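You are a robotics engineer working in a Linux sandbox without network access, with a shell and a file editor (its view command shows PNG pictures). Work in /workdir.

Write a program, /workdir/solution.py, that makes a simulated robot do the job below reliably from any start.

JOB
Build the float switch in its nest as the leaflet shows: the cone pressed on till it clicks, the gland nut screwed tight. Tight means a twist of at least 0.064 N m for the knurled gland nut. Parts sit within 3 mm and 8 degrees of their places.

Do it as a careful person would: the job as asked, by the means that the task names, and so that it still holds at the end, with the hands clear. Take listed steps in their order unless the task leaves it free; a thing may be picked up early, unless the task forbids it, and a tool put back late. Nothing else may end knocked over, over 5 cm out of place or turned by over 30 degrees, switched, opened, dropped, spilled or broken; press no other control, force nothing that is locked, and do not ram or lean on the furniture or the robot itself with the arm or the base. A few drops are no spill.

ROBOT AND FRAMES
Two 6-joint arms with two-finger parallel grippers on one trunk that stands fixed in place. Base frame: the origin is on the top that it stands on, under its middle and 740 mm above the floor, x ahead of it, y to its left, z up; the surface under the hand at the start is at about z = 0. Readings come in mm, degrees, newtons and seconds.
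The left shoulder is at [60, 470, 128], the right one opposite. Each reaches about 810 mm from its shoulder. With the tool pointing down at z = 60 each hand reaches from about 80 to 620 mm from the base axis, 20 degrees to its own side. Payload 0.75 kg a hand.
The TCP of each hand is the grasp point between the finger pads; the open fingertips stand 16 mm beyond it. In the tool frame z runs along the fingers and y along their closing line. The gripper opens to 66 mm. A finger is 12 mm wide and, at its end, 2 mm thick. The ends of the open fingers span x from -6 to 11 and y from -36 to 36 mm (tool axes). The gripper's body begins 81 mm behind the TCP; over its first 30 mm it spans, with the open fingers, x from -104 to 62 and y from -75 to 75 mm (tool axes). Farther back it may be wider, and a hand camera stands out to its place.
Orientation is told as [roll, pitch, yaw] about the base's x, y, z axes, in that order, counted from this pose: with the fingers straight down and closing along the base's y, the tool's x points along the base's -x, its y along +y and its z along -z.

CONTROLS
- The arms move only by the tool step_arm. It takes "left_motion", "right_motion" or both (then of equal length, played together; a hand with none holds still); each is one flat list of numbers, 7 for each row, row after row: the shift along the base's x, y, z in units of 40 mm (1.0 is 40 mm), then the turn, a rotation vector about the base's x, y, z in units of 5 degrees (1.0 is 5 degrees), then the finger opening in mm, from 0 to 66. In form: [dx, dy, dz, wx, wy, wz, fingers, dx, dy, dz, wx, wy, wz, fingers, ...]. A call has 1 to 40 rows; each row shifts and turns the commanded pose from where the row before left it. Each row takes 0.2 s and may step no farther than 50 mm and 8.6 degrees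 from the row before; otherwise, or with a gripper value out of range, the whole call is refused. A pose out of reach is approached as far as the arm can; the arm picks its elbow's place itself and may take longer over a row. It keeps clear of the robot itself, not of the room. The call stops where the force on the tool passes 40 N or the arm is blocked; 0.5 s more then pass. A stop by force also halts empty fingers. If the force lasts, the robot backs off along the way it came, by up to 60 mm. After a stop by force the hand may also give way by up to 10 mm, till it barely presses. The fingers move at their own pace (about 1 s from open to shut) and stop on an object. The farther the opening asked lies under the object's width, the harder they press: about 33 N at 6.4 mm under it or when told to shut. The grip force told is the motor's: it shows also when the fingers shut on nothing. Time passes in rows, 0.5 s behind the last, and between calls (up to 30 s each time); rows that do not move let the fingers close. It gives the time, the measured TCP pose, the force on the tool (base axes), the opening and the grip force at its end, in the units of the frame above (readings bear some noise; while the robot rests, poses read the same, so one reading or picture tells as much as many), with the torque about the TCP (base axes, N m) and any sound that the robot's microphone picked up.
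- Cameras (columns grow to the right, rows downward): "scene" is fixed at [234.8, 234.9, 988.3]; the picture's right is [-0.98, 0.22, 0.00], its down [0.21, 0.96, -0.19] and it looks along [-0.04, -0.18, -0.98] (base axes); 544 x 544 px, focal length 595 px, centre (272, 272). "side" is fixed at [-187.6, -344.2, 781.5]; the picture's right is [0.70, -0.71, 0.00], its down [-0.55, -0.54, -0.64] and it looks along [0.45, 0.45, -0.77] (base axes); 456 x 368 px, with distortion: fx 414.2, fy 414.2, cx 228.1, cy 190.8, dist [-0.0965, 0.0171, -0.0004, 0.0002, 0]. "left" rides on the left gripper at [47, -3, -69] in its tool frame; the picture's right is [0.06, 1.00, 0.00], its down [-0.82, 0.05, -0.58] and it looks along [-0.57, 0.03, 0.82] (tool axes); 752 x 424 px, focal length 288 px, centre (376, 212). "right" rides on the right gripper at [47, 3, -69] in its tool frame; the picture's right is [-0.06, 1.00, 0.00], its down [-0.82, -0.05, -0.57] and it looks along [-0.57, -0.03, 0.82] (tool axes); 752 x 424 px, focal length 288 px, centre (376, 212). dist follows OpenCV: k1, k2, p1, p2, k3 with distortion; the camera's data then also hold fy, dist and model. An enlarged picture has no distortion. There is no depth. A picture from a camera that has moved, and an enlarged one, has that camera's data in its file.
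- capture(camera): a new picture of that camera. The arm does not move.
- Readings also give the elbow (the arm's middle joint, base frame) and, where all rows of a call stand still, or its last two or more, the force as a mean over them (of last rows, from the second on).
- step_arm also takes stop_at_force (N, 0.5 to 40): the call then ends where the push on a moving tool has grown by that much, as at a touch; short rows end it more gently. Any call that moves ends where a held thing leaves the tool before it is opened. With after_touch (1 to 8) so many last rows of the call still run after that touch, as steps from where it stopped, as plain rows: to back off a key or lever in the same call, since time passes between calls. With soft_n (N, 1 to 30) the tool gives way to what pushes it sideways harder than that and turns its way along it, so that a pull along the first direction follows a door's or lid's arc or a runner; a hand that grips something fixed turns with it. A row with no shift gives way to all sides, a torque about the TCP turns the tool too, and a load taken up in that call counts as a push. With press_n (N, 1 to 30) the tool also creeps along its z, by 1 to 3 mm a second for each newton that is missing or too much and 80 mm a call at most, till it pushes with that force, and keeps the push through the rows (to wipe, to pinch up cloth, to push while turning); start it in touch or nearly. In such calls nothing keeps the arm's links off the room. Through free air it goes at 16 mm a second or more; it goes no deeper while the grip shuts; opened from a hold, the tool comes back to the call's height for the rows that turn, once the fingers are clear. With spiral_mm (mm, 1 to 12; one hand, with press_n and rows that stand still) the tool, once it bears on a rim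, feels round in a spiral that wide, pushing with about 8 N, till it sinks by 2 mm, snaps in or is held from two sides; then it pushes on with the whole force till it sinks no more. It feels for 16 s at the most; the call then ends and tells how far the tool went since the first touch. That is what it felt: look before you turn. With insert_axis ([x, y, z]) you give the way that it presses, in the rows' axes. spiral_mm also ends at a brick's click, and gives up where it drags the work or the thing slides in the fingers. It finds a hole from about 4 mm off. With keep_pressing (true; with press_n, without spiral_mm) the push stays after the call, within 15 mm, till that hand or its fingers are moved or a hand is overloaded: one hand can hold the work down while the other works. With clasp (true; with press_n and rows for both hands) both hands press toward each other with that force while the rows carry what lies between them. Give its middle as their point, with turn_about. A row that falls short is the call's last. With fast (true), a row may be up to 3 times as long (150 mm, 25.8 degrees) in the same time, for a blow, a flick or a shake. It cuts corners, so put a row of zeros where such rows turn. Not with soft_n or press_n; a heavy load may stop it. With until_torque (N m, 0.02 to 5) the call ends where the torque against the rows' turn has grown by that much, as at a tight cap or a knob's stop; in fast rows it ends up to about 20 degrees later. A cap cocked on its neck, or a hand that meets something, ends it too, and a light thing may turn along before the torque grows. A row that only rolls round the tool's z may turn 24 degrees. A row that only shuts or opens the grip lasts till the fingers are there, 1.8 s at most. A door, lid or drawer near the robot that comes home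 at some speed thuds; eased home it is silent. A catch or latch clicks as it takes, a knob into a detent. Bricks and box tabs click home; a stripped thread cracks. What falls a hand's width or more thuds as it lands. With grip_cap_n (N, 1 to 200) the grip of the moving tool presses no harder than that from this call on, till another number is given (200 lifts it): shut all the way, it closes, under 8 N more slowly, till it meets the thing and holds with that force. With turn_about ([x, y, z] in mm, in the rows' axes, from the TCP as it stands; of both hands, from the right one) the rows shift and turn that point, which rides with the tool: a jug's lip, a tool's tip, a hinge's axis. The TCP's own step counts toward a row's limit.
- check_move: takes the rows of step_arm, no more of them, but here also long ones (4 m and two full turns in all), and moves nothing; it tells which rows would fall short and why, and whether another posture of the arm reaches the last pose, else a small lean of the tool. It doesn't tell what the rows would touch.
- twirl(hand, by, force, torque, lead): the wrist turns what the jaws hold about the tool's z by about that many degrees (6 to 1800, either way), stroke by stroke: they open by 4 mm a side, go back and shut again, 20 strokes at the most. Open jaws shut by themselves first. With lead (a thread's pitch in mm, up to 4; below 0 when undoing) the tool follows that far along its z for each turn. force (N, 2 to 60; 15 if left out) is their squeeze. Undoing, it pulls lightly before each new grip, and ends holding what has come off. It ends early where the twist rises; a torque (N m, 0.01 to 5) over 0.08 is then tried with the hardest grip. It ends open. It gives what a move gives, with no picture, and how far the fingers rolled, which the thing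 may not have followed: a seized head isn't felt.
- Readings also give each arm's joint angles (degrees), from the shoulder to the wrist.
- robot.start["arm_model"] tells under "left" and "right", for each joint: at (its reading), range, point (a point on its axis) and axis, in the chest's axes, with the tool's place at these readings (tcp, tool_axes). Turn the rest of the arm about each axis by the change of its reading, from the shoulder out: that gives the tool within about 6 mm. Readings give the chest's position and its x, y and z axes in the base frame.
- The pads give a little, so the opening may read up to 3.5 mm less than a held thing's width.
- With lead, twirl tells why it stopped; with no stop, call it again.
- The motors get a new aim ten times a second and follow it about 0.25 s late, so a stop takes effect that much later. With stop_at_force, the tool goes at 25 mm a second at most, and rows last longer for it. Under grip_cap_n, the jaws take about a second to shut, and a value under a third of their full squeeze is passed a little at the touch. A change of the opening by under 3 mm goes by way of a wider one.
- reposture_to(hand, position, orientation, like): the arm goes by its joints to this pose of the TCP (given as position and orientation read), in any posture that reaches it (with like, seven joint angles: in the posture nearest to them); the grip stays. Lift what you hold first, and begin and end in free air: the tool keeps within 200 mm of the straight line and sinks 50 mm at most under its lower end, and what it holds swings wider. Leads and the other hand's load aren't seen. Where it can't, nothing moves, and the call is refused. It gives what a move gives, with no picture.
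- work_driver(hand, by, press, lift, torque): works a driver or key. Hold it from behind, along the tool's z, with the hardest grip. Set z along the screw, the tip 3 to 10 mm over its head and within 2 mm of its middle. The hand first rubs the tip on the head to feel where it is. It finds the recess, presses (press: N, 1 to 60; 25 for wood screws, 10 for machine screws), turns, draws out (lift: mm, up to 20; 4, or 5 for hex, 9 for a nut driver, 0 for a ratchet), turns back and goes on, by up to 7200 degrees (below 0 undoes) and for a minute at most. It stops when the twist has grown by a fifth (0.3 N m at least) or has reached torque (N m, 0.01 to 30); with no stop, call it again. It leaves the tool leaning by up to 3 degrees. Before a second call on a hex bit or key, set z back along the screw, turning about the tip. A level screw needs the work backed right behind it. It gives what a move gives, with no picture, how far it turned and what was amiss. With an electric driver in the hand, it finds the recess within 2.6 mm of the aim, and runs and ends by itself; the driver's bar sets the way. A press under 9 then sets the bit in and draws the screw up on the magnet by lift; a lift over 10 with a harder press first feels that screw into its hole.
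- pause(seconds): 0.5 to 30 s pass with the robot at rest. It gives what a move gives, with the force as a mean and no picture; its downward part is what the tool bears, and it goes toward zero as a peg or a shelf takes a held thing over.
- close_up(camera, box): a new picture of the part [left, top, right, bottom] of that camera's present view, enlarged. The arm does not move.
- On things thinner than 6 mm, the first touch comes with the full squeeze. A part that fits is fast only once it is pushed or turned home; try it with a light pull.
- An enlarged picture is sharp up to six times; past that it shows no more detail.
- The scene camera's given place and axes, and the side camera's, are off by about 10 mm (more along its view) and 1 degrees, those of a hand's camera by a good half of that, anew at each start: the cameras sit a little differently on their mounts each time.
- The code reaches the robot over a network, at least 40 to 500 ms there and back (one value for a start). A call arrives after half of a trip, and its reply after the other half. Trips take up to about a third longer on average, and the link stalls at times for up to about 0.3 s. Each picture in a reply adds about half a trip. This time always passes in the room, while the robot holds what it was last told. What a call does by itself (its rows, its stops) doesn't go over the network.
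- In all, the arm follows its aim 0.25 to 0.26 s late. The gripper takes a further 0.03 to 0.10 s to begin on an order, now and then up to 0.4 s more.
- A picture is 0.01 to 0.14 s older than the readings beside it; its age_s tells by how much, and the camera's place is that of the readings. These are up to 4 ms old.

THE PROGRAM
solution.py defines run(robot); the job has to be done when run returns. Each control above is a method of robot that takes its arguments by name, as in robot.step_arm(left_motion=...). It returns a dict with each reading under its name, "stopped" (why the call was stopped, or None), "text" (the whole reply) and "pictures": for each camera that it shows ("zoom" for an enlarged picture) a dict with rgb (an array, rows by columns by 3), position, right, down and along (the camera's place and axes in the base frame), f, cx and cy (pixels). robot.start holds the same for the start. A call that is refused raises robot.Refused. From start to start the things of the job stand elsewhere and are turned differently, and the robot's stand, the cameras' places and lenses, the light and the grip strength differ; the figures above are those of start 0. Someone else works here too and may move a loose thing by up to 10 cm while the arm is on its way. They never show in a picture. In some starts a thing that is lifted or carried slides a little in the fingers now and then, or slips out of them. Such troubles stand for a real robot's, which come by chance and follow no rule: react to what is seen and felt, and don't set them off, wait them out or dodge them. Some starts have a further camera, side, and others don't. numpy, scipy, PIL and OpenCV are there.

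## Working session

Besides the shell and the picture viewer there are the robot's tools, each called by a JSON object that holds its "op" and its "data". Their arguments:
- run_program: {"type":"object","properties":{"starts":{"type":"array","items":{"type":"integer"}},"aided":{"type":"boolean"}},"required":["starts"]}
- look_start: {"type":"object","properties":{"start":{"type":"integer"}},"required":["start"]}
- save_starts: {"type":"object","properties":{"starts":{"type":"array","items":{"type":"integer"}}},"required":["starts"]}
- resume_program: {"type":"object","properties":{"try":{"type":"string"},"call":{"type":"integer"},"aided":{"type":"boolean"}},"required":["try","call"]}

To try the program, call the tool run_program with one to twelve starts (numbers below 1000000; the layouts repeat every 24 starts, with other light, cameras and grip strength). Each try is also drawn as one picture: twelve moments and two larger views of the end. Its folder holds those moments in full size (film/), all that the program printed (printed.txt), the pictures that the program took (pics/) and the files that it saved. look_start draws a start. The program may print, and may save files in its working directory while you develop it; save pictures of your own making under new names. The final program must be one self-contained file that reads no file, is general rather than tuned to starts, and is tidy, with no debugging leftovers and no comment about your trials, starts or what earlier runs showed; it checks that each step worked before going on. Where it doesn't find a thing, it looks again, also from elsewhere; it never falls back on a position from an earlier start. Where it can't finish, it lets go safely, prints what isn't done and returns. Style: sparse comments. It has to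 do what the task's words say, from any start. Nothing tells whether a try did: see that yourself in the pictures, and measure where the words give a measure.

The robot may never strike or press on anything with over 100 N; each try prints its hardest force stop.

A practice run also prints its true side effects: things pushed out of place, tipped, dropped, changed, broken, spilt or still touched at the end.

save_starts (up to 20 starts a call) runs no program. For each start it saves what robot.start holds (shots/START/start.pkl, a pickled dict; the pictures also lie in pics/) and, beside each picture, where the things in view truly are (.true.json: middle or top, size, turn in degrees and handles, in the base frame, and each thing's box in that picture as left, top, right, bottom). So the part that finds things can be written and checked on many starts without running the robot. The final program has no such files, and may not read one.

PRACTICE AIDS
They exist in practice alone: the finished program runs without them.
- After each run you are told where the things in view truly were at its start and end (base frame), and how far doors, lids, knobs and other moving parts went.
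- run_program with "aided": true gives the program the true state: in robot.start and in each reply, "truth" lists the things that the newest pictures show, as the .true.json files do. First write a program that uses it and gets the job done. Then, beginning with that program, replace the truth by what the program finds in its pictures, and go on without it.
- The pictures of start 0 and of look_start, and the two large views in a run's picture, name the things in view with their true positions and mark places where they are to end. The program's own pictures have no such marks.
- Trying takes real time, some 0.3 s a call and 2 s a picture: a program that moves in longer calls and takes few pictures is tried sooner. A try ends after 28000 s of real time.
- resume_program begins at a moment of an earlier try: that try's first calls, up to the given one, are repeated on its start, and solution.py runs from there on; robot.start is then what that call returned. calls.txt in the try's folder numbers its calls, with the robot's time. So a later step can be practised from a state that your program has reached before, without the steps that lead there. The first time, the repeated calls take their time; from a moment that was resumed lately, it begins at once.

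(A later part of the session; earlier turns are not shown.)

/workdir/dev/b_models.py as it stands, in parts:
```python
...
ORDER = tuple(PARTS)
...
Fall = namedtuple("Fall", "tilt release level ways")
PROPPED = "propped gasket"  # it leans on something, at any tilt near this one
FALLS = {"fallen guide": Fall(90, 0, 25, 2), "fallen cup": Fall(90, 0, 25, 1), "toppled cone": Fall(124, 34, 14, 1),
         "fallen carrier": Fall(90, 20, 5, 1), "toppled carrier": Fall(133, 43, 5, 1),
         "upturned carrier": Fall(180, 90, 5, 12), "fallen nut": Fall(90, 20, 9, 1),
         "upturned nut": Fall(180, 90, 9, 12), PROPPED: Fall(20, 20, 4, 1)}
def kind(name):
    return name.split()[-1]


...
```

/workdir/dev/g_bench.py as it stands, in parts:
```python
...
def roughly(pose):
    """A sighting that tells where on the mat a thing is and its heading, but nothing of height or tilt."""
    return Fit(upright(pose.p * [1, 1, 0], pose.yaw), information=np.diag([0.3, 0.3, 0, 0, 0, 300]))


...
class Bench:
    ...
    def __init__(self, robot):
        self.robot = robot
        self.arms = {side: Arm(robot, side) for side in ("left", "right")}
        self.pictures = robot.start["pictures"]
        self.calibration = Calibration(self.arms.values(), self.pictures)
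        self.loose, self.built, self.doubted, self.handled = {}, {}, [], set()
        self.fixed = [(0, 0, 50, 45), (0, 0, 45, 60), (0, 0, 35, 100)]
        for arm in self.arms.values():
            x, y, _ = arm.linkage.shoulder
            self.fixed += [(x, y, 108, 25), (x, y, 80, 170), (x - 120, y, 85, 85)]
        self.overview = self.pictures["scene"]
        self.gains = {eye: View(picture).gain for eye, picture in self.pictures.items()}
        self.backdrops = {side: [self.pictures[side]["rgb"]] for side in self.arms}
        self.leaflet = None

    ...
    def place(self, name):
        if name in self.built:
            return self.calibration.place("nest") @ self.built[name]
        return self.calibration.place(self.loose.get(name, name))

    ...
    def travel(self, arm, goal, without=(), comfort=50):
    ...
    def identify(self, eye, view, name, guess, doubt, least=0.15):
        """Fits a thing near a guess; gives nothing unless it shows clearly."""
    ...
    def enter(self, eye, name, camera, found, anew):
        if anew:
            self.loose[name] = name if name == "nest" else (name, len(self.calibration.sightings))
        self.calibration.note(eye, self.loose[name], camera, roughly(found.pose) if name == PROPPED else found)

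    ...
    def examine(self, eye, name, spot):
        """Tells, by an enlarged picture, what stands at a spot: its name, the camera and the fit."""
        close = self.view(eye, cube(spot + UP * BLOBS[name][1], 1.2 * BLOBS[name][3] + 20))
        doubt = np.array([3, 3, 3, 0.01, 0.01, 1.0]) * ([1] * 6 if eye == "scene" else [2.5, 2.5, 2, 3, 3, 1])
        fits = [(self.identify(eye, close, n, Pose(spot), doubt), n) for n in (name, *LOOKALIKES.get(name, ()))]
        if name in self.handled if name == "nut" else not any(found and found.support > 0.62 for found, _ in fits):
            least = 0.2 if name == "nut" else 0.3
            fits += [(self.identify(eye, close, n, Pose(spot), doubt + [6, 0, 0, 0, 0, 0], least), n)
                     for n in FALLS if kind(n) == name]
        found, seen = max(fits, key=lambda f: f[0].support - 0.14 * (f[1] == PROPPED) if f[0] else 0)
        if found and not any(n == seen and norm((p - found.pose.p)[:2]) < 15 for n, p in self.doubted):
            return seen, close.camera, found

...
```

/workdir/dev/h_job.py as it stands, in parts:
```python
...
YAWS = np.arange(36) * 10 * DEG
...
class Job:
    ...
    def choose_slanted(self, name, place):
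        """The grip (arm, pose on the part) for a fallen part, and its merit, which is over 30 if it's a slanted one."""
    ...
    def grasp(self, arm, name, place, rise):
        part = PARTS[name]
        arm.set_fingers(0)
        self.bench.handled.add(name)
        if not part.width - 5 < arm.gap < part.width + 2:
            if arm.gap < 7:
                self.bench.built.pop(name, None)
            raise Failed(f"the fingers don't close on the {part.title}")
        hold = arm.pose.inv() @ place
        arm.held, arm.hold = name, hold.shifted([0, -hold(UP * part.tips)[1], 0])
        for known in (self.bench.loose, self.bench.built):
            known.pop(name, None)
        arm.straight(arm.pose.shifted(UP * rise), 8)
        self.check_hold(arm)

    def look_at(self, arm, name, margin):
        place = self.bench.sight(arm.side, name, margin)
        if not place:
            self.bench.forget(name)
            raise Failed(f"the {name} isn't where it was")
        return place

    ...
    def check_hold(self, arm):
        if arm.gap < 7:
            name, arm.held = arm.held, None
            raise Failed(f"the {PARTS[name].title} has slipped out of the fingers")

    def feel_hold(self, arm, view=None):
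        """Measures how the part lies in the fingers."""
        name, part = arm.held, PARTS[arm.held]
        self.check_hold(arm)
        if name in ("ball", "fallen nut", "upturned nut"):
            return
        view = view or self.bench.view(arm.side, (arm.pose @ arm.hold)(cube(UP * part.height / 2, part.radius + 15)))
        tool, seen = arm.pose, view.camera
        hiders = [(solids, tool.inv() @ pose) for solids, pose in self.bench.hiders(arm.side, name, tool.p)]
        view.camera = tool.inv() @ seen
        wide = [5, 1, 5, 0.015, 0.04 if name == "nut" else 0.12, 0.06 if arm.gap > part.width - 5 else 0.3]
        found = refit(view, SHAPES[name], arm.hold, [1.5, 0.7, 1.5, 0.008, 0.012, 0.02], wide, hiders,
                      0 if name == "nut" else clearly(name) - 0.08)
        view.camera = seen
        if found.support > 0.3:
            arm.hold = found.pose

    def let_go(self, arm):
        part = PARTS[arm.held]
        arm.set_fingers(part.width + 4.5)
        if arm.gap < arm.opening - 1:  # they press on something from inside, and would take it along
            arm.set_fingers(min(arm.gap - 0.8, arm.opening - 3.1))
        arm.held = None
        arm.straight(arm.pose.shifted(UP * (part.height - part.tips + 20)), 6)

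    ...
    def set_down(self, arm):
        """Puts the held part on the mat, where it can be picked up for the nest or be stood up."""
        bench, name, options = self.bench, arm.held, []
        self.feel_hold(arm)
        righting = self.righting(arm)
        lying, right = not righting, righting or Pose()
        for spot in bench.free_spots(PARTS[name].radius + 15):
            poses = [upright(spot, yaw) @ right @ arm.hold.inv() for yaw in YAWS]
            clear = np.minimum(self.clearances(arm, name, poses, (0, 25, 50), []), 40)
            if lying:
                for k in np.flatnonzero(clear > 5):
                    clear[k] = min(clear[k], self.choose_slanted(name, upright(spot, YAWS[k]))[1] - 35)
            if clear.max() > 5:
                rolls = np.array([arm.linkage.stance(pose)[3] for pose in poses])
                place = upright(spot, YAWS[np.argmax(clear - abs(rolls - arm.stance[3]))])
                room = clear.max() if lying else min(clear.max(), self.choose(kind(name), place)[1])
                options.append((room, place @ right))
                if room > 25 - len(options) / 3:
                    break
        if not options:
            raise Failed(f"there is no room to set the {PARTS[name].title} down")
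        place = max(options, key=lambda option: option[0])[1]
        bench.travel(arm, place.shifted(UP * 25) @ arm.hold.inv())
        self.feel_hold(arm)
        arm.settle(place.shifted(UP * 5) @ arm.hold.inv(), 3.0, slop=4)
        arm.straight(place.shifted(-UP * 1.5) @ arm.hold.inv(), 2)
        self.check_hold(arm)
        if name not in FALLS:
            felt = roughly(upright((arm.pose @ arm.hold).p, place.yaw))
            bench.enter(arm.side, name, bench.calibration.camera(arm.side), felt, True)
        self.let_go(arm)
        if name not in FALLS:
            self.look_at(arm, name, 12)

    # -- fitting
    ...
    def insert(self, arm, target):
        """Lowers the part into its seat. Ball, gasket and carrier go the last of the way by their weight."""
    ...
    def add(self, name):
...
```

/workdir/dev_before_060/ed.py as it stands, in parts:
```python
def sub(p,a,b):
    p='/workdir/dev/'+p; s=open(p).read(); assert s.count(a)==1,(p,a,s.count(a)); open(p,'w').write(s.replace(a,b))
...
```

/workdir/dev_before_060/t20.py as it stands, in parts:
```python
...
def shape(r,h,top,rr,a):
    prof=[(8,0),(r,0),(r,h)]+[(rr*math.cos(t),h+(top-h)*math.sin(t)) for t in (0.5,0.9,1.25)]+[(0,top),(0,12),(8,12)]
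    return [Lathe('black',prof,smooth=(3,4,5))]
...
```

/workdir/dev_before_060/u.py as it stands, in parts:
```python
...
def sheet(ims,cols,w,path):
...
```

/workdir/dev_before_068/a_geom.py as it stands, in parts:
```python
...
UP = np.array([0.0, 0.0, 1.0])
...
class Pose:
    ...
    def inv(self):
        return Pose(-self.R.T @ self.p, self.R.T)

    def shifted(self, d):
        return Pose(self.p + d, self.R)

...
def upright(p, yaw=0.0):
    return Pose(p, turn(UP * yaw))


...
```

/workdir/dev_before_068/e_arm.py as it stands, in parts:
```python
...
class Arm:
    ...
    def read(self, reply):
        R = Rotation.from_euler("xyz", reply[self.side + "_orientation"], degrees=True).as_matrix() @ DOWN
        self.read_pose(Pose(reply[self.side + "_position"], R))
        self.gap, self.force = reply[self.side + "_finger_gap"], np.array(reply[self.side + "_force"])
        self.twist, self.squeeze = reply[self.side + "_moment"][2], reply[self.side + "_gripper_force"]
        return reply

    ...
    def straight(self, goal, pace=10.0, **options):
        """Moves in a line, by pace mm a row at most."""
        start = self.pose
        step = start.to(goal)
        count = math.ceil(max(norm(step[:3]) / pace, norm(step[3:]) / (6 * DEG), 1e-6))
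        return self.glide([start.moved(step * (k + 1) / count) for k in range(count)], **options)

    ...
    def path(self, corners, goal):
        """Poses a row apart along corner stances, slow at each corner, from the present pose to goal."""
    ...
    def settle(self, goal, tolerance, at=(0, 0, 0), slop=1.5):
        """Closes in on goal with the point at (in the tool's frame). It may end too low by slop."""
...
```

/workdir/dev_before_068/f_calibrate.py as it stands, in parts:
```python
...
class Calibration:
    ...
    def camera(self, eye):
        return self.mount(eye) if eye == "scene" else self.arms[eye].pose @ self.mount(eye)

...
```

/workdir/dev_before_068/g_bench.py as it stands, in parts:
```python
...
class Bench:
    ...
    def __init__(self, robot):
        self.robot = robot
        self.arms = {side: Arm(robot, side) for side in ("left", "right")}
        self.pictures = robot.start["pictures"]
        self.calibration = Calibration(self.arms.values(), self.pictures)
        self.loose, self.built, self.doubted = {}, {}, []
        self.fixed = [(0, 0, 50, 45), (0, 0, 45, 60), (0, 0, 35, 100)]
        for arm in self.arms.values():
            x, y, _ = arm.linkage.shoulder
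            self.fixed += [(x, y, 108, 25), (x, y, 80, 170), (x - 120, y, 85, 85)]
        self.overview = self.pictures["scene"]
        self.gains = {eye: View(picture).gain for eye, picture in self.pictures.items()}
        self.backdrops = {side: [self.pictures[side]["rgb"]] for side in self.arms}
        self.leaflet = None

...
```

```bash
cd /workdir; grep -v "^       T\|twist\|settle\|>>" runs/068_start448/log.txt | cut -c1-150 | sed -n 14,110p
```

```text
inspect(left, nut) -> False  #254(+7) t426
travel(left, [309.9 469.8 280. ]) -> None miss [-1.24  1.04 -5.02  0.16  0.81  0.24] stance [ -0.24 251.24 285.02  -0.    -0.81] #255(+1) t433
   [83] nut sup 0.46 n 97 loc 0.84 at [34.05 82.41 -0.23] tilt [-0.23 -0.12] yaw 1
   [83] fallen nut sup 0.28 n 150 loc 0.80 at [35.21 82.51  0.31] tilt [-0.03 -0.06] yaw 70
   [83] upturned nut sup 0.43 n 147 loc 0.84 at [37.46 83.22  0.87] tilt [0.25 0.03] yaw 0
   [84] nut sup 0.14 n 91 loc 0.51 at [-118.4  -422.81   -1.34] tilt [-0.04  0.13] yaw 0
   [84] fallen nut sup 0.26 n 122 loc 0.55 at [-120.27 -419.42   -0.16] tilt [-0.22  0.22] yaw 135
   [84] upturned nut sup 0.11 n 140 loc 0.52 at [-116.16 -420.      0.19] tilt [-0.13  0.09] yaw -0
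   [85] nut sup 0.10 n 104 loc 0.46 at [101.38 379.76   0.16] tilt [ 0.05 -0.07] yaw 0
   [85] fallen nut sup 0.17 n 71 loc 0.49 at [ 71.83 380.94   0.19] tilt [-0.    0.02] yaw 178
   [85] upturned nut sup 0.07 n 128 loc 0.47 at [ 72.31 378.98  -0.34] tilt [-0.04 -0.07] yaw 0
   [86] nut sup 0.08 n 94 loc 0.50 at [  13.15 -379.25    0.36] tilt [0.   0.05] yaw -0
   [86] fallen nut sup 0.11 n 127 loc 0.52 at [  14.01 -373.13   -0.54] tilt [-0.26  0.24] yaw 137
   [86] upturned nut sup 0.07 n 144 loc 0.50 at [  16.18 -375.38    0.07] tilt [-0.   0.1] yaw 0
survey((nut)) -> None {'nest': [99.0, 20.0, 0.0], 'rest': [145.0, -221.0, 0.0], 'upturned nut': [37.0, 83.0, 0.0], 'cup': [99.0, 20.0, 8.0], 'guide': 
travel(left, [34.25 88.42 59.34]) -> None miss [-1.32 -8.83  2.73 -1.19 -0.26  0.31] stance [-93.74 373.35  56.62  33.43 -48.84] #261(+1) t443
   [87] upturned nut sup 0.23 n 304 loc 0.66 at [38.64 77.78 -0.16] tilt [-0.22 -0.37] yaw -0
   [88] upturned nut sup 0.25 n 380 loc 0.70 at [35.11 82.65  0.7 ] tilt [ 0.62 -0.67] yaw -0
set_fingers(0) -> None gap 23.5 sq 27.7 F [ 0.8 -0.7  4.2] z 21.0 #268(+1) t449
grasp(left, upturned nut, [35.76 82.08  0.78], 45) -> None  #269(+2) t451
choose(nut, [200.  75.   0.]) -> ((left, 0.87, 0.00), 50.99)  #269(+0) t451
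travel(left, [207.68  72.19  43.57]) -> None miss [-1.51 -3.49  5.91 -1.78  0.61 -0.14] stance [-69.25 421.44  37.66  49.15  40.17] #270(+1) t459
set_fingers(29.50) -> None gap 29.5 sq 0.0 F [ 2.8 -4.4  3. ] z 16.8 #274(+1) t464
set_down(left) -> None  #275(+6) t465
stand_up(upturned nut) -> None  #275(+15) t465
pick(nut) FAILED the gland nut had fallen over #275 t465
add(nut) FAILED the gland nut had fallen over #275 t465
!! Mishap: the gland nut had fallen over. Trying again.
set_fingers(37.50) -> None gap 37.4 sq 0.0 F [-1.7  4.  -4.4] z 48.5 #276(+1) t467
back_off() -> None  #277(+2) t469
== (nut) #277 t469
travel(left, [309.9 469.8 280. ]) -> None miss [-1.54  1.13 -5.41  0.19  0.86  0.49] stance [ -0.26 251.54 285.41  -0.24  -0.86] #278(+1) t474
   [89] nut sup 0.12 n 91 loc 0.51 at [-118.21 -422.82   -1.41] tilt [-0.01  0.11] yaw 0
   [89] fallen nut sup 0.20 n 123 loc 0.55 at [-129.88 -429.25   -0.48] tilt [-0.41  0.46] yaw 133
   [89] upturned nut sup 0.09 n 139 loc 0.51 at [-115.85 -420.06    0.16] tilt [-0.08  0.15] yaw -0
   [90] nut sup 0.23 n 102 loc 0.53 at [199.83  73.28  -0.67] tilt [-0.06  0.31] yaw 0
   [90] fallen nut sup 0.28 n 147 loc 0.55 at [201.28  73.77  -0.46] tilt [ 0.1  -0.03] yaw -20
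   [90] upturned nut sup 0.18 n 154 loc 0.52 at [201.4   73.83  -0.93] tilt [-0.09  0.4 ] yaw 0
   [91] nut sup 0.11 n 104 loc 0.46 at [103.19 379.66  -0.41] tilt [-0.02 -0.01] yaw -0
   [91] fallen nut sup 0.18 n 70 loc 0.49 at [ 71.15 380.8    0.33] tilt [0.01 0.02] yaw 179
   [91] upturned nut sup 0.07 n 128 loc 0.47 at [ 71.88 378.79  -0.02] tilt [-0.02 -0.14] yaw -0
   [92] nut sup 0.07 n 94 loc 0.50 at [  13.39 -379.32    0.17] tilt [-0.05  0.08] yaw 0
   [92] fallen nut sup 0.09 n 127 loc 0.52 at [  12.   -375.47    0.54] tilt [-0.31  0.27] yaw 137
   [92] upturned nut sup 0.06 n 144 loc 0.50 at [  15.88 -375.65    0.1 ] tilt [-0.04  0.1 ] yaw -0
travel(left, [264.69 326.41 280.  ]) -> None miss [-0.37 -2.04  0.23 -0.06  0.02 -0.49] stance [-34.57 249.14 279.77   0.05   0.02] #284(+1) t479
travel(right, [ 264.69 -326.81  280.  ]) -> None miss [ 0.7   1.27 -0.28 -0.12 -0.1  -0.08] stance [ 34.85 248.7  280.28   0.23   0.01] #285(+1) t481
   [93] nut sup 0.14 n 91 loc 0.51 at [-117.99 -422.68   -1.27] tilt [-0.02  0.06] yaw 0
   [93] fallen nut sup 0.27 n 121 loc 0.55 at [-119.5  -418.93   -0.15] tilt [-0.26  0.27] yaw 135
   [93] upturned nut sup 0.12 n 140 loc 0.52 at [-116.48 -420.03    0.32] tilt [0.04 0.04] yaw 0
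   [94] nut sup 0.22 n 102 loc 0.54 at [199.82  73.29  -0.72] tilt [-0.08  0.36] yaw 1
   [94] fallen nut sup 0.28 n 147 loc 0.56 at [201.3   73.76  -0.45] tilt [ 0.09 -0.03] yaw -20
   [94] upturned nut sup 0.18 n 154 loc 0.53 at [201.36  73.87  -1.06] tilt [-0.07  0.4 ] yaw -0
   [95] nut sup 0.10 n 94 loc 0.50 at [  13.18 -379.53    0.5 ] tilt [-0.12  0.06] yaw 0
   [95] fallen nut sup 0.11 n 128 loc 0.52 at [  11.99 -375.38    0.44] tilt [-0.32  0.29] yaw 136
   [95] upturned nut sup 0.08 n 144 loc 0.50 at [  16.02 -375.59    0.32] tilt [-0.11  0.08] yaw -0
   [96] nut sup 0.00 n 0 loc 0.24 at [-60.04  10.29   0.  ] tilt [0. 0.] yaw 0
   [96] fallen nut sup 0.28 n 41 loc 0.27 at [-54.13   8.2   -1.35] tilt [ 0.   -0.07] yaw 52
   [96] upturned nut sup 0.00 n 0 loc 0.24 at [-56.13  11.88  -0.  ] tilt [0. 0.] yaw 0
travel(left, [264.69 613.19 280.  ]) -> None miss [-3.32  0.65  2.94  0.35 -0.37  0.22] stance [ 34.45 252.36 277.06   0.34   0.51] #291(+1) t487
travel(right, [ 264.69 -613.59  280.  ]) -> None miss [ 0.16 -1.05  2.04 -0.1  -0.44 -0.36] stance [-34.82 249.27 277.96   0.18   0.42] #292(+1) t490
   [97] nut sup 0.24 n 101 loc 0.55 at [199.77  73.28  -0.78] tilt [-0.05  0.37] yaw 0
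   [97] fallen nut sup 0.28 n 147 loc 0.56 at [201.3   73.78  -0.36] tilt [ 0.07 -0.02] yaw -20
   [97] upturned nut sup 0.18 n 154 loc 0.54 at [201.39  73.85  -1.01] tilt [-0.08  0.46] yaw -0
   [98] nut sup 0.14 n 91 loc 0.51 at [-118.07 -422.84   -1.49] tilt [-0.06  0.08] yaw 0
   [98] fallen nut sup 0.26 n 121 loc 0.55 at [-119.02 -418.56   -0.75] tilt [-0.34  0.35] yaw 135
   [98] upturned nut sup 0.10 n 140 loc 0.52 at [-116.27 -420.24    0.28] tilt [-0.13  0.02] yaw -0
   [99] nut sup 0.10 n 104 loc 0.46 at [103.45 379.75  -0.36] tilt [-0.07 -0.07] yaw -0
   [99] fallen nut sup 0.18 n 70 loc 0.49 at [ 70.9  380.79   0.45] tilt [-0.01  0.02] yaw 179
   [99] upturned nut sup 0.06 n 129 loc 0.47 at [ 72.14 378.65  -0.2 ] tilt [ 0.01 -0.  ] yaw -0
   [100] nut sup 0.09 n 94 loc 0.50 at [  13.37 -379.48    0.32] tilt [-0.06  0.1 ] yaw 0
   [100] fallen nut sup 0.10 n 128 loc 0.52 at [  12.75 -374.4    -0.36] tilt [-0.32  0.32] yaw 135
   [100] upturned nut sup 0.08 n 144 loc 0.50 at [  16.13 -375.6     0.18] tilt [-0.1   0.11] yaw 0
travel(right, [ 184.9  -253.69  280.  ]) -> None miss [-3.55 -6.19 -1.54  0.02 -0.02  0.33] stance [ 60.01 257.14 281.54  -0.33   0.03] #298(+1) t497
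travel(left, [184.9  253.29 280.  ]) -> None miss [ 1.77 -6.89 -1.95  0.53  0.19  0.  ] stance [-59.55 243.15 281.95  -0.45  -0.55] #299(+1) t501
   [101] nut sup 0.23 n 102 loc 0.54 at [199.82  73.33  -0.72] tilt [-0.05  0.36] yaw -1
   [101] fallen nut sup 0.28 n 147 loc 0.56 at [201.31  73.82  -0.34] tilt [ 0.09 -0.03] yaw -20
   [101] upturned nut sup 0.18 n 154 loc 0.53 at [201.55  73.97  -0.86] tilt [-0.15  0.36] yaw 0
   [102] nut sup 0.14 n 91 loc 0.51 at [-118.25 -422.92   -1.34] tilt [-0.03  0.14] yaw -0
   [102] fallen nut sup 0.26 n 123 loc 0.55 at [-120.95 -420.3    -0.25] tilt [-0.26  0.27] yaw 135
   [102] upturned nut sup 0.11 n 140 loc 0.51 at [-116.11 -419.96    0.15] tilt [-0.09  0.04] yaw -0
   [103] nut sup 0.09 n 94 loc 0.50 at [  13.21 -379.52    0.46] tilt [-0.07  0.07] yaw 0
   [103] fallen nut sup 0.10 n 128 loc 0.52 at [  11.76 -375.47    0.32] tilt [-0.28  0.26] yaw 136
   [103] upturned nut sup 0.08 n 144 loc 0.50 at [  15.97 -375.68    0.21] tilt [-0.05  0.09] yaw 0
   [104] nut sup 0.00 n 0 loc 0.24 at [-60.04  10.29   0.  ] tilt [0. 0.] yaw 0
   [104] fallen nut sup 0.34 n 36 loc 0.25 at [-53.9    0.8    0.16] tilt [-0.    0.01] yaw 90
   [104] upturned nut sup 0.00 n 0 loc 0.24 at [-56.13  11.88  -0.  ] tilt [0. 0.] yaw 0
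travel(right, [ 309.9 -470.2  280. ]) -> None miss [ 6.91 -0.7  -2.73  0.05  0.78 -0.36] stance [  0.17 243.09 282.73   0.2   -0.78] #305(+1) t506
travel(left, [358.98 330.34 230.  ]) -> None miss [-2.03  1.99  2.58 -0.41 -0.47 -0.  ] stance [-25.16 332.69 227.42   0.17   0.6 ] #306(+1) t509
   [105] nut sup 0.17 n 26 loc 0.60 at [390.14  70.2   -1.29] tilt [-0.31  0.22] yaw -0
   [105] fallen nut sup 0.34 n 25 loc 0.58 at [387.97  77.53   0.3 ] tilt [-0.01  0.19] yaw -99
   [105] upturned nut sup 0.14 n 39 loc 0.60 at [388.14  76.02  -1.23] tilt [-0.3   0.23] yaw 0
   [106] nut sup 0.03 n 32 loc 0.46 at [360.36   1.79   0.49] tilt [0.   0.02] yaw 0
   [106] fallen nut sup 0.06 n 33 loc 0.53 at [355.33   2.2   -0.53] tilt [-0.09 -0.09] yaw -116
   [106] upturned nut sup 0.03 n 47 loc 0.50 at [351.61  -7.12  -0.99] tilt [-0.07  0.07] yaw 0
   [107] nut sup 0.05 n 39 loc 0.53 at [321.34 -72.98   1.39] tilt [0.02 0.17] yaw 0
   [107] fallen nut sup 0.39 n 34 loc 0.60 at [313.7  -84.28   3.67] tilt [-0.03 -0.1 ] yaw -99
   [107] upturned nut sup 0.09 n 69 loc 0.60 at [313.38 -81.69  -1.74] tilt [-0.24  0.24] yaw 0
```

```bash
cd /workdir; grep -v "^       T\|twist\|settle\|>>" runs/068_start448/log.txt | grep -v "sup 0.[01]" | cut -c1-130 | sed -n 62,130p | grep -v "\-11[0-9]\.\|\-12[0-9]\.\|^travel"
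```

```text
pick(nut) FAILED the fallen nut isn't where it was #313 t517
add(nut) FAILED the fallen nut isn't where it was #313 t517
!! Mishap: the fallen nut isn't where it was. Trying again.
set_fingers(47.50) -> None gap 47.5 sq 0.2 F [-6.   8.5  1.2] z 53.9 #314(+1) t518
back_off() -> None  #315(+2) t521
== (nut) #315 t521
   [111] nut sup 0.23 n 101 loc 0.54 at [199.81  73.28  -0.71] tilt [-0.11  0.35] yaw 0
   [111] fallen nut sup 0.27 n 147 loc 0.55 at [201.34  73.83  -0.26] tilt [ 0.09 -0.03] yaw -20
   [115] nut sup 0.23 n 101 loc 0.54 at [199.8   73.29  -0.72] tilt [-0.07  0.35] yaw -0
   [115] fallen nut sup 0.27 n 147 loc 0.55 at [201.29  73.76  -0.52] tilt [ 0.07 -0.02] yaw -20
   [117] fallen nut sup 0.27 n 22 loc 0.25 at [-53.54   4.45  -0.55] tilt [0.01 0.01] yaw 110
   [118] nut sup 0.24 n 102 loc 0.55 at [199.79  73.26  -0.75] tilt [-0.05  0.37] yaw -1
   [118] fallen nut sup 0.28 n 147 loc 0.56 at [201.33  73.81  -0.33] tilt [ 0.1  -0.03] yaw -20
   [119] fallen nut sup 0.32 n 119 loc 0.55 at [-131.44 -430.22    0.45] tilt [-0.4   0.39] yaw 135
   [123] nut sup 0.23 n 102 loc 0.54 at [199.83  73.31  -0.62] tilt [-0.04  0.37] yaw -1
   [123] fallen nut sup 0.27 n 147 loc 0.56 at [201.32  73.82  -0.33] tilt [ 0.08 -0.03] yaw -20
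   [125] fallen nut sup 0.34 n 36 loc 0.25 at [-53.92   0.77   0.17] tilt [-0.  0.] yaw 90
   [126] fallen nut sup 0.21 n 25 loc 0.65 at [375.9   46.68   0.07] tilt [-0.03 -0.14] yaw -96
   [129] fallen nut sup 0.36 n 13 loc 0.29 at [-71.88 -64.86  -4.72] tilt [-0.08  0.11] yaw 175
   [130] fallen nut sup 0.20 n 53 loc 0.55 at [102.12  71.75   1.58] tilt [0.05 0.03] yaw -179
   [131] fallen nut sup 0.23 n 31 loc 0.69 at [84.59 53.76 -0.84] tilt [-0.13  0.17] yaw -47
   [133] nut sup 0.31 n 88 loc 0.63 at [198.24  73.94  -2.76] tilt [2.06 0.36] yaw 1
   [133] fallen nut sup 0.32 n 128 loc 0.65 at [201.51  77.36   2.48] tilt [ 2.77 -1.17] yaw -23
   [133] upturned nut sup 0.23 n 133 loc 0.61 at [199.37  75.09  -2.87] tilt [ 0.25 -0.06] yaw -0
   [134] fallen nut sup 0.24 n 34 loc 0.60 at [ 113.06 -166.76    0.4 ] tilt [0.17 0.16] yaw -150
   [135] fallen nut sup 0.21 n 26 loc 0.67 at [  37.09 -215.93   -1.83] tilt [0.25 0.19] yaw -148
   [136] nut sup 0.31 n 27 loc 0.74 at [ 167.93 -131.91   -1.43] tilt [-0.27  0.49] yaw -1
stand_up(fallen nut) FAILED the fallen nut isn't where it was #363 t592
pick(nut) FAILED the fallen nut isn't where it was #363 t592
add(nut) FAILED the fallen nut isn't where it was #363 t592
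!! Mishap: the fallen nut isn't where it was. Trying again.
set_fingers(46.60) -> None gap 46.6 sq 0.0 F [-2.6 -9.4  0.8] z 56.3 #364(+1) t593
back_off() -> None  #365(+2) t596
== (nut) #365 t596
   [139] nut sup 0.24 n 102 loc 0.54 at [199.81  73.32  -0.66] tilt [-0.07  0.32] yaw -0
   [139] fallen nut sup 0.27 n 147 loc 0.55 at [201.25  73.7   -0.56] tilt [ 0.07 -0.02] yaw -20
   [142] nut sup 0.23 n 102 loc 0.54 at [199.78  73.27  -0.75] tilt [-0.03  0.36] yaw -1
   [142] fallen nut sup 0.28 n 147 loc 0.56 at [201.3   73.79  -0.46] tilt [ 0.08 -0.02] yaw -20
   [145] fallen nut sup 0.27 n 41 loc 0.27 at [-54.12   7.95  -1.3 ] tilt [ 0.01 -0.06] yaw 52
   [146] nut sup 0.23 n 102 loc 0.55 at [199.77  73.32  -0.73] tilt [-0.04  0.33] yaw -0
   [146] fallen nut sup 0.28 n 147 loc 0.56 at [201.26  73.71  -0.6 ] tilt [ 0.03 -0.01] yaw -20
   [147] fallen nut sup 0.32 n 119 loc 0.55 at [-131.09 -429.89    0.12] tilt [-0.42  0.42] yaw 135grep: warning: stray \ before -
```

```bash
cd /workdir; python3 - <<'E'
import sys; sys.path.insert(0,'dev')
from u import *
L=[('068_start448',n) for n in (87,88,90,133)]
ims=[cv2.imread(f'runs/{r}/v{n:03d}.jpg') for r,n in L]
h,w=ims[2].shape[:2]; ims[2]=ims[2][h//4:3*h//4,w//4:3*w//4]
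sheet(ims,4,420,'pics/a.png')
E
grep -v "^       T\|twist\|settle\|>>" runs/068_start448/log.txt | grep -v "sup 0.[01]" | cut -c1-130 | tail -75 | grep -v "^travel\|set_fingers\|back_off" | head -60
```

```text
fit_in(left) FAILED the gland nut doesn't go home #573 t882
add(nut) FAILED the gland nut doesn't go home #573 t882
!! Mishap: the gland nut doesn't go home. Trying again.
   [206] nut sup 0.22 n 73 loc 0.00 at [ 1.97 -0.11 20.22] tilt [-14.82   1.11] yaw -136
choose(nut, [200.  75.   0.]) -> ((left, 4.36, 0.00), 47.78)  #575(+0) t884
   [207] nut sup 0.21 n 66 loc 0.00 at [-0.28 -0.25 23.66] tilt [-15.11   1.29] yaw -136
set_down(left) FAILED the nut isn't where it was #582 t894
!! Mishap: the nut isn't where it was. Trying again.
== (nut) #584 t898
   [209] cone sup 0.67 n 110 loc 0.00 at [99.47 20.39 51.22] tilt [0.01 0.16] yaw -74
landmark(left, ., nut, [ 98.62  20.07 100.  ]) -> [ 99.48  20.56 101.04]  #586(+0) t902
   [211] cone sup 0.69 n 112 loc 0.00 at [99.53 21.14 50.91] tilt [-0. -0.] yaw -74
landmark(left, ., nut, [ 98.62  20.07 100.  ]) -> [ 99.52  21.14 100.78]  #588(+0) t908
   [213] cone sup 0.87 n 110 loc 0.00 at [99.03 20.5  51.32] tilt [0.11 0.02] yaw -74
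landmark(left, ., nut, [ 98.62  20.07 100.  ]) -> [ 99.15  20.52 101.12]  #591(+0) t919
inspect(left, nut) -> False  #591(+7) t919
   [215] nut sup 0.22 n 102 loc 0.51 at [203.72  71.21  -0.22] tilt [-0.07  0.09] yaw -0
   [215] fallen nut sup 0.24 n 85 loc 0.52 at [203.83  71.99  -0.27] tilt [ 0.01 -0.13] yaw -85
   [216] fallen nut sup 0.25 n 122 loc 0.55 at [-120.73 -420.19   -0.45] tilt [-0.33  0.34] yaw 135
   [219] nut sup 0.22 n 102 loc 0.52 at [203.67  71.18  -0.41] tilt [-0.07  0.07] yaw -0
   [219] fallen nut sup 0.24 n 85 loc 0.54 at [203.85  71.98  -0.39] tilt [ 0.01 -0.13] yaw -86
   [220] fallen nut sup 0.28 n 121 loc 0.55 at [-120.61 -419.99   -0.56] tilt [-0.23  0.24] yaw 135
   [222] fallen nut sup 0.33 n 29 loc 0.27 at [-54.84   6.55  -0.86] tilt [ 0.03 -0.1 ] yaw -89
   [223] nut sup 0.22 n 102 loc 0.52 at [203.74  71.21  -0.19] tilt [-0.04  0.02] yaw 0
   [223] fallen nut sup 0.24 n 85 loc 0.53 at [203.83  71.93  -0.31] tilt [ 0.02 -0.14] yaw -85
   [224] fallen nut sup 0.25 n 122 loc 0.55 at [-120.67 -420.13   -0.76] tilt [-0.25  0.27] yaw 135
   [227] nut sup 0.23 n 102 loc 0.53 at [203.78  71.16   0.04] tilt [-0.04  0.01] yaw 0
   [227] fallen nut sup 0.24 n 85 loc 0.54 at [203.8   71.98  -0.36] tilt [ 0.01 -0.14] yaw -85
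   [228] fallen nut sup 0.24 n 72 loc 0.49 at [-131.96 -434.11    0.26] tilt [-0.03  0.03] yaw -44
   [230] fallen nut sup 0.36 n 30 loc 0.27 at [-53.41   8.02  -1.42] tilt [ 0.05 -0.01] yaw 163
   [231] fallen nut sup 0.25 n 33 loc 0.72 at [203.62  81.66   0.23] tilt [-0.57 -0.08] yaw -163
   [232] fallen nut sup 0.32 n 25 loc 0.57 at [387.27  81.07   0.39] tilt [-0.01  0.15] yaw -99
   [234] fallen nut sup 0.23 n 64 loc 0.68 at [83.26 56.61  1.22] tilt [-0.86  0.43] yaw 155
   [234] upturned nut sup 0.20 n 61 loc 0.62 at [85.09 54.01 -0.47] tilt [-0.07  0.24] yaw 0
   [235] fallen nut sup 0.26 n 15 loc 0.29 at [-72.22 -68.61   1.5 ] tilt [ 0.08 -0.09] yaw 138
   [236] nut sup 0.56 n 17 loc 0.53 at [ 318.97 -106.34   -0.8 ] tilt [-0.01  0.05] yaw -0
   [236] fallen nut sup 0.94 n 39 loc 0.68 at [319.7  -99.61   0.64] tilt [-0.27 -0.11] yaw 21
   [236] upturned nut sup 0.45 n 20 loc 0.53 at [316.23 -99.64  -0.59] tilt [-0.17 -0.05] yaw 0
   [238] nut sup 0.26 n 87 loc 0.59 at [203.67  72.12  -3.95] tilt [-0.63  0.82] yaw -1
   [238] fallen nut sup 0.25 n 91 loc 0.59 at [204.53  73.24  -2.84] tilt [-0.04  0.21] yaw -86
   [238] upturned nut sup 0.21 n 130 loc 0.57 at [205.07  73.33  -6.89] tilt [-0.82  0.93] yaw -0
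   [239] nut sup 0.26 n 28 loc 0.68 at [  36.75 -230.22   -2.26] tilt [-0.81  0.63] yaw 1
   [239] fallen nut sup 0.37 n 30 loc 0.65 at [  45.65 -215.98    1.95] tilt [-0.04 -0.11] yaw -125
   [240] fallen nut sup 0.25 n 32 loc 0.61 at [ 167.68 -131.66   -0.21] tilt [0.17 0.14] yaw -150
   [241] nut sup 0.24 n 28 loc 0.71 at [ 195.27 -112.44   -1.98] tilt [-0.09  0.2 ] yaw -1
   [241] fallen nut sup 0.47 n 25 loc 0.72 at [ 197.33 -106.38    0.55] tilt [0.03 0.08] yaw -127
survey((nut)) -> None {'nest': [99.0, 20.0, 0.0], 'rest': [144.0, -221.0, 0.0], 'fallen nut': [197.0, -107.0, 0.0], 'cup': [99.0, 
stand_up(fallen nut) FAILED the fallen nut isn't where it was #640 t993
pick(nut) FAILED the fallen nut isn't where it was #640 t993
add(nut) FAILED the fallen nut isn't where it was #640 t993
!! Giving up: the fallen nut isn't where it was. Not done: fitting the gland nut, tightening the gland nut.
```

View /workdir/pics/a.png

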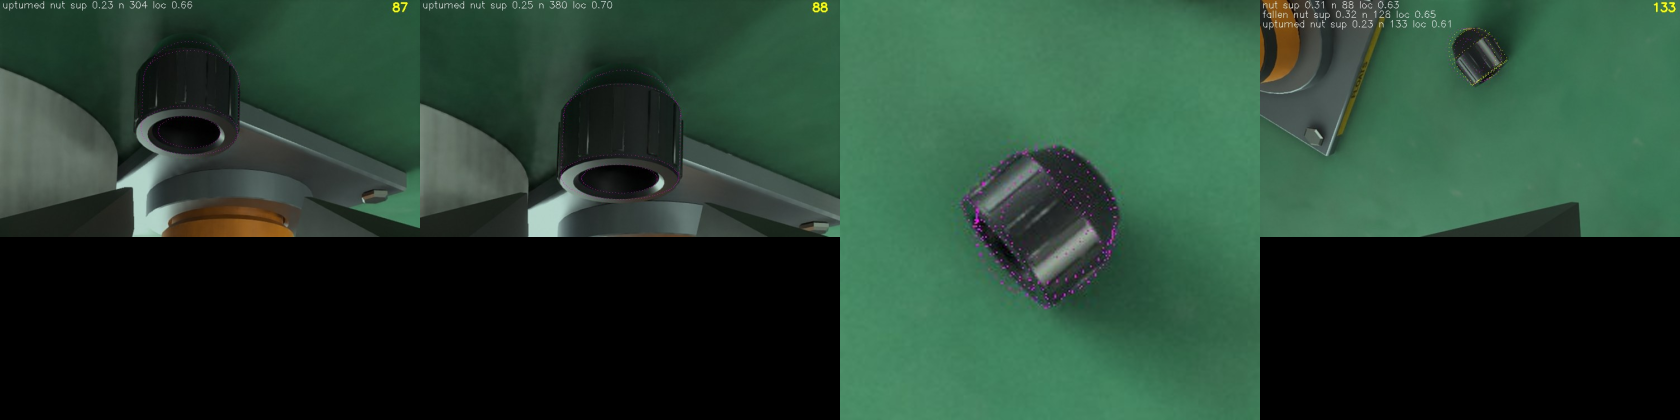

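```bash
cd /workdir; grep -n "stand_up\|grasp(\|survey" runs/068_start448/log.txt | cut -c1-170; n=$(grep -n "grasp(left, fallen nut\|grasp(right, fallen nut" runs/068_start448/log.txt | head -1 | cut -d: -f1); sed -n "$((n-14)),$((n+40))p" runs/068_start448/log.txt | grep -v "^       T\|twist\|settle\|>>" | cut -c1-140
```

```text
28:survey((nut)) -> None {'nest': [99.0, 20.0, 0.0], 'rest': [145.0, -221.0, 0.0], 'upturned nut': [37.0, 83.0, 0.0], 'cup': [99.0, 20.0, 8.0], 'guide': [99.0, 20.0, 12.0
36:grasp(left, upturned nut, [35.76 82.08  0.78], 45) -> None  #269(+2) t451
42:stand_up(upturned nut) -> None  #275(+15) t465
118:survey((nut)) -> None {'nest': [99.0, 20.0, 0.0], 'rest': [145.0, -221.0, 0.0], 'fallen nut': [314.0, -90.0, 0.0], 'cup': [99.0, 20.0, 8.0], 'guide': [99.0, 20.0, 12.
121:stand_up(fallen nut) FAILED the fallen nut isn't where it was #313 t517
220:survey((nut)) -> None {'nest': [99.0, 20.0, 0.0], 'rest': [145.0, -221.0, 0.0], 'fallen nut': [169.0, -126.0, 0.0], 'cup': [99.0, 20.0, 8.0], 'guide': [99.0, 20.0, 12
224:stand_up(fallen nut) FAILED the fallen nut isn't where it was #363 t592
323:survey((nut)) -> None {'nest': [99.0, 20.0, 0.0], 'rest': [145.0, -221.0, 0.0], 'fallen nut': [203.0, 75.0, 0.0], 'cup': [99.0, 20.0, 8.0], 'guide': [99.0, 20.0, 12.0
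331:grasp(left, fallen nut, [201.71  75.01  -0.22], 45) -> None  #421(+2) t674
336:stand_up(fallen nut) -> None  #427(+17) t686
398:survey((nut)) -> None {'nest': [99.0, 20.0, 0.0], 'rest': [145.0, -221.0, 0.0], 'nut': [99.0, -101.0, 0.0], 'cup': [99.0, 20.0, 8.0], 'guide': [99.0, 20.0, 12.0], 'ba
408:grasp(right, nut, [  98.84 -104.97   -0.87], 25) -> None  #467(+2) t748
453:grasp(left, nut, [ 95.29  21.86 115.32], 25) -> None  #499(+2) t801
623:survey((nut)) -> None {'nest': [99.0, 20.0, 0.0], 'rest': [144.0, -221.0, 0.0], 'fallen nut': [197.0, -107.0, 0.0], 'cup': [99.0, 20.0, 8.0], 'guide': [99.0, 20.0, 12
627:stand_up(fallen nut) FAILED the fallen nut isn't where it was #640 t993
   [163] nut sup 0.12 n 28 loc 0.62 at [  41.36 -216.05    2.15] tilt [0.07 0.04] yaw -0
   [163] fallen nut sup 0.25 n 32 loc 0.70 at [  44.81 -209.41    0.17] tilt [0.25 0.18] yaw -149
   [163] upturned nut sup 0.14 n 34 loc 0.71 at [  36.72 -216.4    -1.04] tilt [0.07 0.1 ] yaw 0
   [164] nut sup 0.32 n 27 loc 0.74 at [ 168.04 -132.4    -1.53] tilt [-0.14  0.41] yaw -0
   [164] fallen nut sup 0.49 n 25 loc 0.78 at [ 170.27 -124.78    0.12] tilt [0.04 0.07] yaw -129
   [164] upturned nut sup 0.31 n 36 loc 0.75 at [ 170.84 -125.82   -2.64] tilt [-0.32  0.48] yaw 0
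survey((nut)) -> None {'nest': [99.0, 20.0, 0.0], 'rest': [145.0, -221.0, 0.0], 'fallen nut': [203.0, 75.0, 0.0], 'cup': [99.0, 20.0, 8.0], 
travel(left, [205.28  74.43  67.8 ]) -> None miss [ 0.54 -3.13 -1.57  0.02  0.   -0.11] stance [-69.73 418.13  69.37  47.26  -0.01] #411(+1)
   [165] fallen nut sup 0.39 n 110 loc 0.73 at [202.01  74.77  -0.57] tilt [ 0.   -0.01] yaw -20
   [166] fallen nut sup 0.35 n 179 loc 0.76 at [201.72  74.99  -0.26] tilt [ 0.1  -0.04] yaw -20
set_fingers(0) -> None gap 23.6 sq 28.0 F [-2.8  6.8  1.5] z 24.0 #420(+1) t672
grasp(left, fallen nut, [201.71  75.01  -0.22], 45) -> None  #421(+2) t674
travel(left, [102.3  -98.11  49.25]) -> None miss [ 1.58 -1.43  7.49 -0.83 -0.2   0.51] stance [-85.88 567.95  41.75 125.34  -0.33] #422(+1)
set_fingers(29.50) -> None gap 29.6 sq 0.0 F [-1.5  9.7  1.5] z 22.9 #426(+1) t684
set_down(left) -> None  #427(+6) t686
stand_up(fallen nut) -> None  #427(+17) t686
pick(nut) FAILED the gland nut had fallen over #427 t686
add(nut) FAILED the gland nut had fallen over #427 t686
!! Mishap: the gland nut had fallen over. Trying again.
set_fingers(37.60) -> None gap 37.6 sq 0.1 F [-0.5 -0.4 -4.5] z 59.9 #428(+1) t687
back_off() -> None  #429(+2) t689
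== (nut) #429 t689
travel(left, [309.9 469.8 280. ]) -> None miss [ 1.39  0.71 -6.08  0.06  1.82 -0.05] stance [ -0.16 248.62 286.08   0.21  -1.82] #430(+1) t6
   [167] nut sup 0.23 n 94 loc 0.60 at [  95.45 -104.39    1.45] tilt [-0.19 -0.18] yaw 0
   [167] fallen nut sup 0.29 n 150 loc 0.60 at [  98.85 -101.37   -0.93] tilt [-0.06 -0.05] yaw 41
   [167] upturned nut sup 0.22 n 144 loc 0.60 at [ 100.29 -100.38   -0.47] tilt [-0.07  0.06] yaw -0
   [168] nut sup 0.12 n 91 loc 0.51 at [-117.91 -422.63   -1.32] tilt [-0.07  0.11] yaw 0
   [168] fallen nut sup 0.18 n 123 loc 0.55 at [-129.79 -429.04   -0.58] tilt [-0.32  0.37] yaw 133
   [168] upturned nut sup 0.09 n 139 loc 0.52 at [-115.79 -420.09   -0.03] tilt [-0.12  0.14] yaw 0
   [169] nut sup 0.11 n 104 loc 0.46 at [103.16 379.72  -0.38] tilt [ 0.   -0.04] yaw 0
   [169] fallen nut sup 0.18 n 71 loc 0.49 at [ 71.58 380.86   0.28] tilt [0.01 0.02] yaw 179
   [169] upturned nut sup 0.07 n 123 loc 0.47 at [ 70.37 378.74   0.18] tilt [-0.05 -0.04] yaw 0
   [170] nut sup 0.07 n 94 loc 0.50 at [  13.17 -379.39    0.38] tilt [-0.07  0.06] yaw 0
   [170] fallen nut sup 0.09 n 127 loc 0.52 at [  12.9  -374.56   -0.26] tilt [-0.35  0.32] yaw 136
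   [170] upturned nut sup 0.06 n 144 loc 0.50 at [  16.06 -375.57   -0.04] tilt [-0.05  0.14] yaw -0
travel(right, [ 264.69 -326.81  280.  ]) -> None miss [-2.14  0.13  4.2   0.77 -0.96  0.54] stance [ 34.7  251.69 275.8   -0.23   1.22] #436
travel(left, [264.69 326.41 280.  ]) -> None miss [-0.12 -0.97 -0.21 -0.2  -0.38  0.3 ] stance [-34.8  249.55 280.21  -0.5    0.42] #437(+1)
   [171] nut sup 0.23 n 94 loc 0.61 at [  95.43 -104.36    1.4 ] tilt [-0.22 -0.15] yaw -0
   [171] fallen nut sup 0.31 n 150 loc 0.62 at [  98.87 -101.34   -0.92] tilt [-0.1  -0.09] yaw 41
   [171] upturned nut sup 0.23 n 144 loc 0.61 at [ 100.16 -100.45   -0.63] tilt [-0.05  0.1 ] yaw 0
   [172] nut sup 0.12 n 91 loc 0.51 at [-118.09 -422.7    -1.51] tilt [-0.02  0.05] yaw -0
   [172] fallen nut sup 0.21 n 123 loc 0.55 at [-129.75 -429.16   -0.57] tilt [-0.51  0.57] yaw 133
   [172] upturned nut sup 0.09 n 139 loc 0.51 at [-115.76 -420.     -0.05] tilt [-0.15  0.13] yaw 0
   [173] nut sup 0.07 n 94 loc 0.50 at [  13.04 -379.48    0.41] tilt [-0.08  0.07] yaw -0
   [173] fallen nut sup 0.09 n 128 loc 0.52 at [  11.98 -375.63    0.68] tilt [-0.26  0.23] yaw 136
   [173] upturned nut sup 0.07 n 144 loc 0.50 at [  15.82 -375.68    0.13] tilt [-0.09  0.08] yaw 0
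   [174] nut sup 0.00 n 0 loc 0.24 at [-60.04  10.29   0.  ] tilt [0. 0.] yaw 0
   [174] fallen nut sup 0.34 n 36 loc 0.25 at [-53.91   0.84   0.15] tilt [-0.    0.01] yaw 90
   [174] upturned nut sup 0.00 n 0 loc 0.24 at [-56.13  11.88   0.  ] tilt [0. 0.] yaw 0
travel(right, [ 264.69 -613.59  280.  ]) -> None miss [ 0.3  -1.34  0.54  0.32  0.37 -0.44] stance [-34.79 248.98 279.46   0.23  -0.49] #443
travel(left, [264.69 613.19 280.  ]) -> None miss [-1.43  1.04 -1.64 -0.38  0.27 -0.26] stance [ 34.62 250.58 281.64   0.65  -0.44] #444(+1)
```

```bash
cd /workdir; python3 - <<'E'
exec(open('/workdir/dev/ed.py').read())
sub('g_bench.py','''        if name in self.handled if name == "nut" else not any(found and found.support > 0.62 for found, _ in fits):
            least = 0.2 if name == "nut" else 0.3
            fits += [(self.identify(eye, close, n, Pose(spot), doubt + [6, 0, 0, 0, 0, 0], least), n)
                     for n in FALLS if kind(n) == name]
''','''        if not any(found and (found.support > 0.62 or name == "nut") for found, _ in fits):
            fits += [(self.identify(eye, close, n, Pose(spot), doubt + [6, 0, 0, 0, 0, 0], 0.3), n)
                     for n in FALLS if kind(n) == name and n != FALLEN_NUT]
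''')
sub('g_bench.py','''        self.loose, self.built, self.doubted, self.handled = {}, {}, [], set()
''','''        self.loose, self.built, self.doubted = {}, {}, []
''')
sub('h_job.py','''        self.bench.handled.add(name)
''','')
sub('b_models.py','''FALLS = {"fallen guide"''','''FALLEN_NUT = "fallen nut"  # too glossy to be searched for: it is known only where the hand has laid it
FALLS = {"fallen guide"''')
sub('b_models.py','''"fallen nut": Fall(90, 20, 9, 1)''','''FALLEN_NUT: Fall(90, 20, 9, 1)''')
sub('h_job.py','''("ball", "fallen nut", "upturned nut")''','''("ball", FALLEN_NUT, "upturned nut")''')
sub('h_job.py','''        lying, right = not righting, righting or Pose()
''','''        right = righting or Pose()
        lying = name if not righting else FALLEN_NUT if name == "upturned nut" else None
''')
sub('h_job.py','''self.choose_slanted(name, upright(spot, YAWS[k]))[1] - 35)''','''self.choose_slanted(lying, upright(spot, YAWS[k]))[1] - 35)''')
sub('h_job.py','''                options.append((room, place @ right))
''','''                options.append((room, place))
''')
sub('h_job.py','''        bench.travel(arm, place.shifted(UP * 25) @ arm.hold.inv())
        self.feel_hold(arm)
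        arm.settle(place.shifted(UP * 5) @ arm.hold.inv(), 3.0, slop=4)
        arm.straight(place.shifted(-UP * 1.5) @ arm.hold.inv(), 2)
        self.check_hold(arm)
        if name not in FALLS:
            felt = roughly(upright((arm.pose @ arm.hold).p, place.yaw))
            bench.enter(arm.side, name, bench.calibration.camera(arm.side), felt, True)
        self.let_go(arm)
        if name not in FALLS:
            self.look_at(arm, name, 12)
''','''        bench.travel(arm, place.shifted(UP * 25) @ right @ arm.hold.inv())
        self.feel_hold(arm)
        arm.settle(place.shifted(UP * 5) @ right @ arm.hold.inv(), 3.0, slop=4)
        arm.straight(place.shifted(-UP * 1.5) @ right @ arm.hold.inv(), 2)
        self.check_hold(arm)
        felt = roughly(upright((arm.pose @ arm.hold @ right.inv()).p, place.yaw))
        name = lying or name
        if name in (*ORDER, FALLEN_NUT) and (lying or name not in FALLS):
            bench.enter(arm.side, name, bench.calibration.camera(arm.side), felt, True)
        self.let_go(arm)
        if name in bench.loose:
            self.look_at(arm, name, 12)
''')
sub('h_job.py','''        name = lying or name
        if name in (*ORDER, FALLEN_NUT) and (lying or name not in FALLS):
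''','''        name = lying or name
        if name not in FALLS or lying == FALLEN_NUT:
''')
E
python3 dev/build.py z_debug.py 067_start448 247; awk 'length>120' dev/[a-h]_*.py; grep -n "def enter" -A5 dev/g_bench.py
```

```text
182:    def enter(self, eye, name, camera, found, anew):
183-        if anew:
184-            self.loose[name] = name if name == "nest" else (name, len(self.calibration.sightings))
185-        self.calibration.note(eye, self.loose[name], camera, roughly(found.pose) if name == PROPPED else found)
186-
187-    def sight(self, eye, name, margin):
```

{"op": "resume_program", "data": {"try": "067_start448", "call": 247}}

```text
start 448: the program ran to its end; ended at 845 s after 288 calls; force stops 0; side effects: none; picture: runs/069_start448/film.png
truly, at the start (base frame, mm): float cup middle [155.0, -76.0, 25.0], turned -41.0 degrees; ball guide middle [-36.0, -226.0, 25.0], turned 136.0 degrees; steel ball middle [40.0, -91.0, 10.0], turned -3.0 degrees; microswitch carrier middle [183.0, -301.0, 13.0], turned -25.0 degrees; float gasket middle [74.0, 219.0, 4.0], turned 102.0 degrees; float cone middle [135.0, 309.0, 30.0], turned 11.0 degrees; knurled gland nut middle [20.0, 141.0, 11.0], turned 65.0 degrees; ball rest middle [150.0, -220.0, 6.0], turned 90.0 degrees
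truly, at the end (base frame, mm): float cup middle [99.0, 19.0, 33.0], turned -169.0 degrees; float gasket middle [99.0, 20.0, 46.0], turned 67.0 degrees; float cone middle [99.0, 19.0, 80.0], turned -180.0 degrees; knurled gland nut middle [99.0, 19.0, 111.0], turned -144.0 degrees; ball rest middle [150.0, -220.0, 6.0], turned 90.0 degrees
Mishap: the gland nut had fallen over. Trying again.
Mishap: the gland nut had fallen over. Trying again.
```

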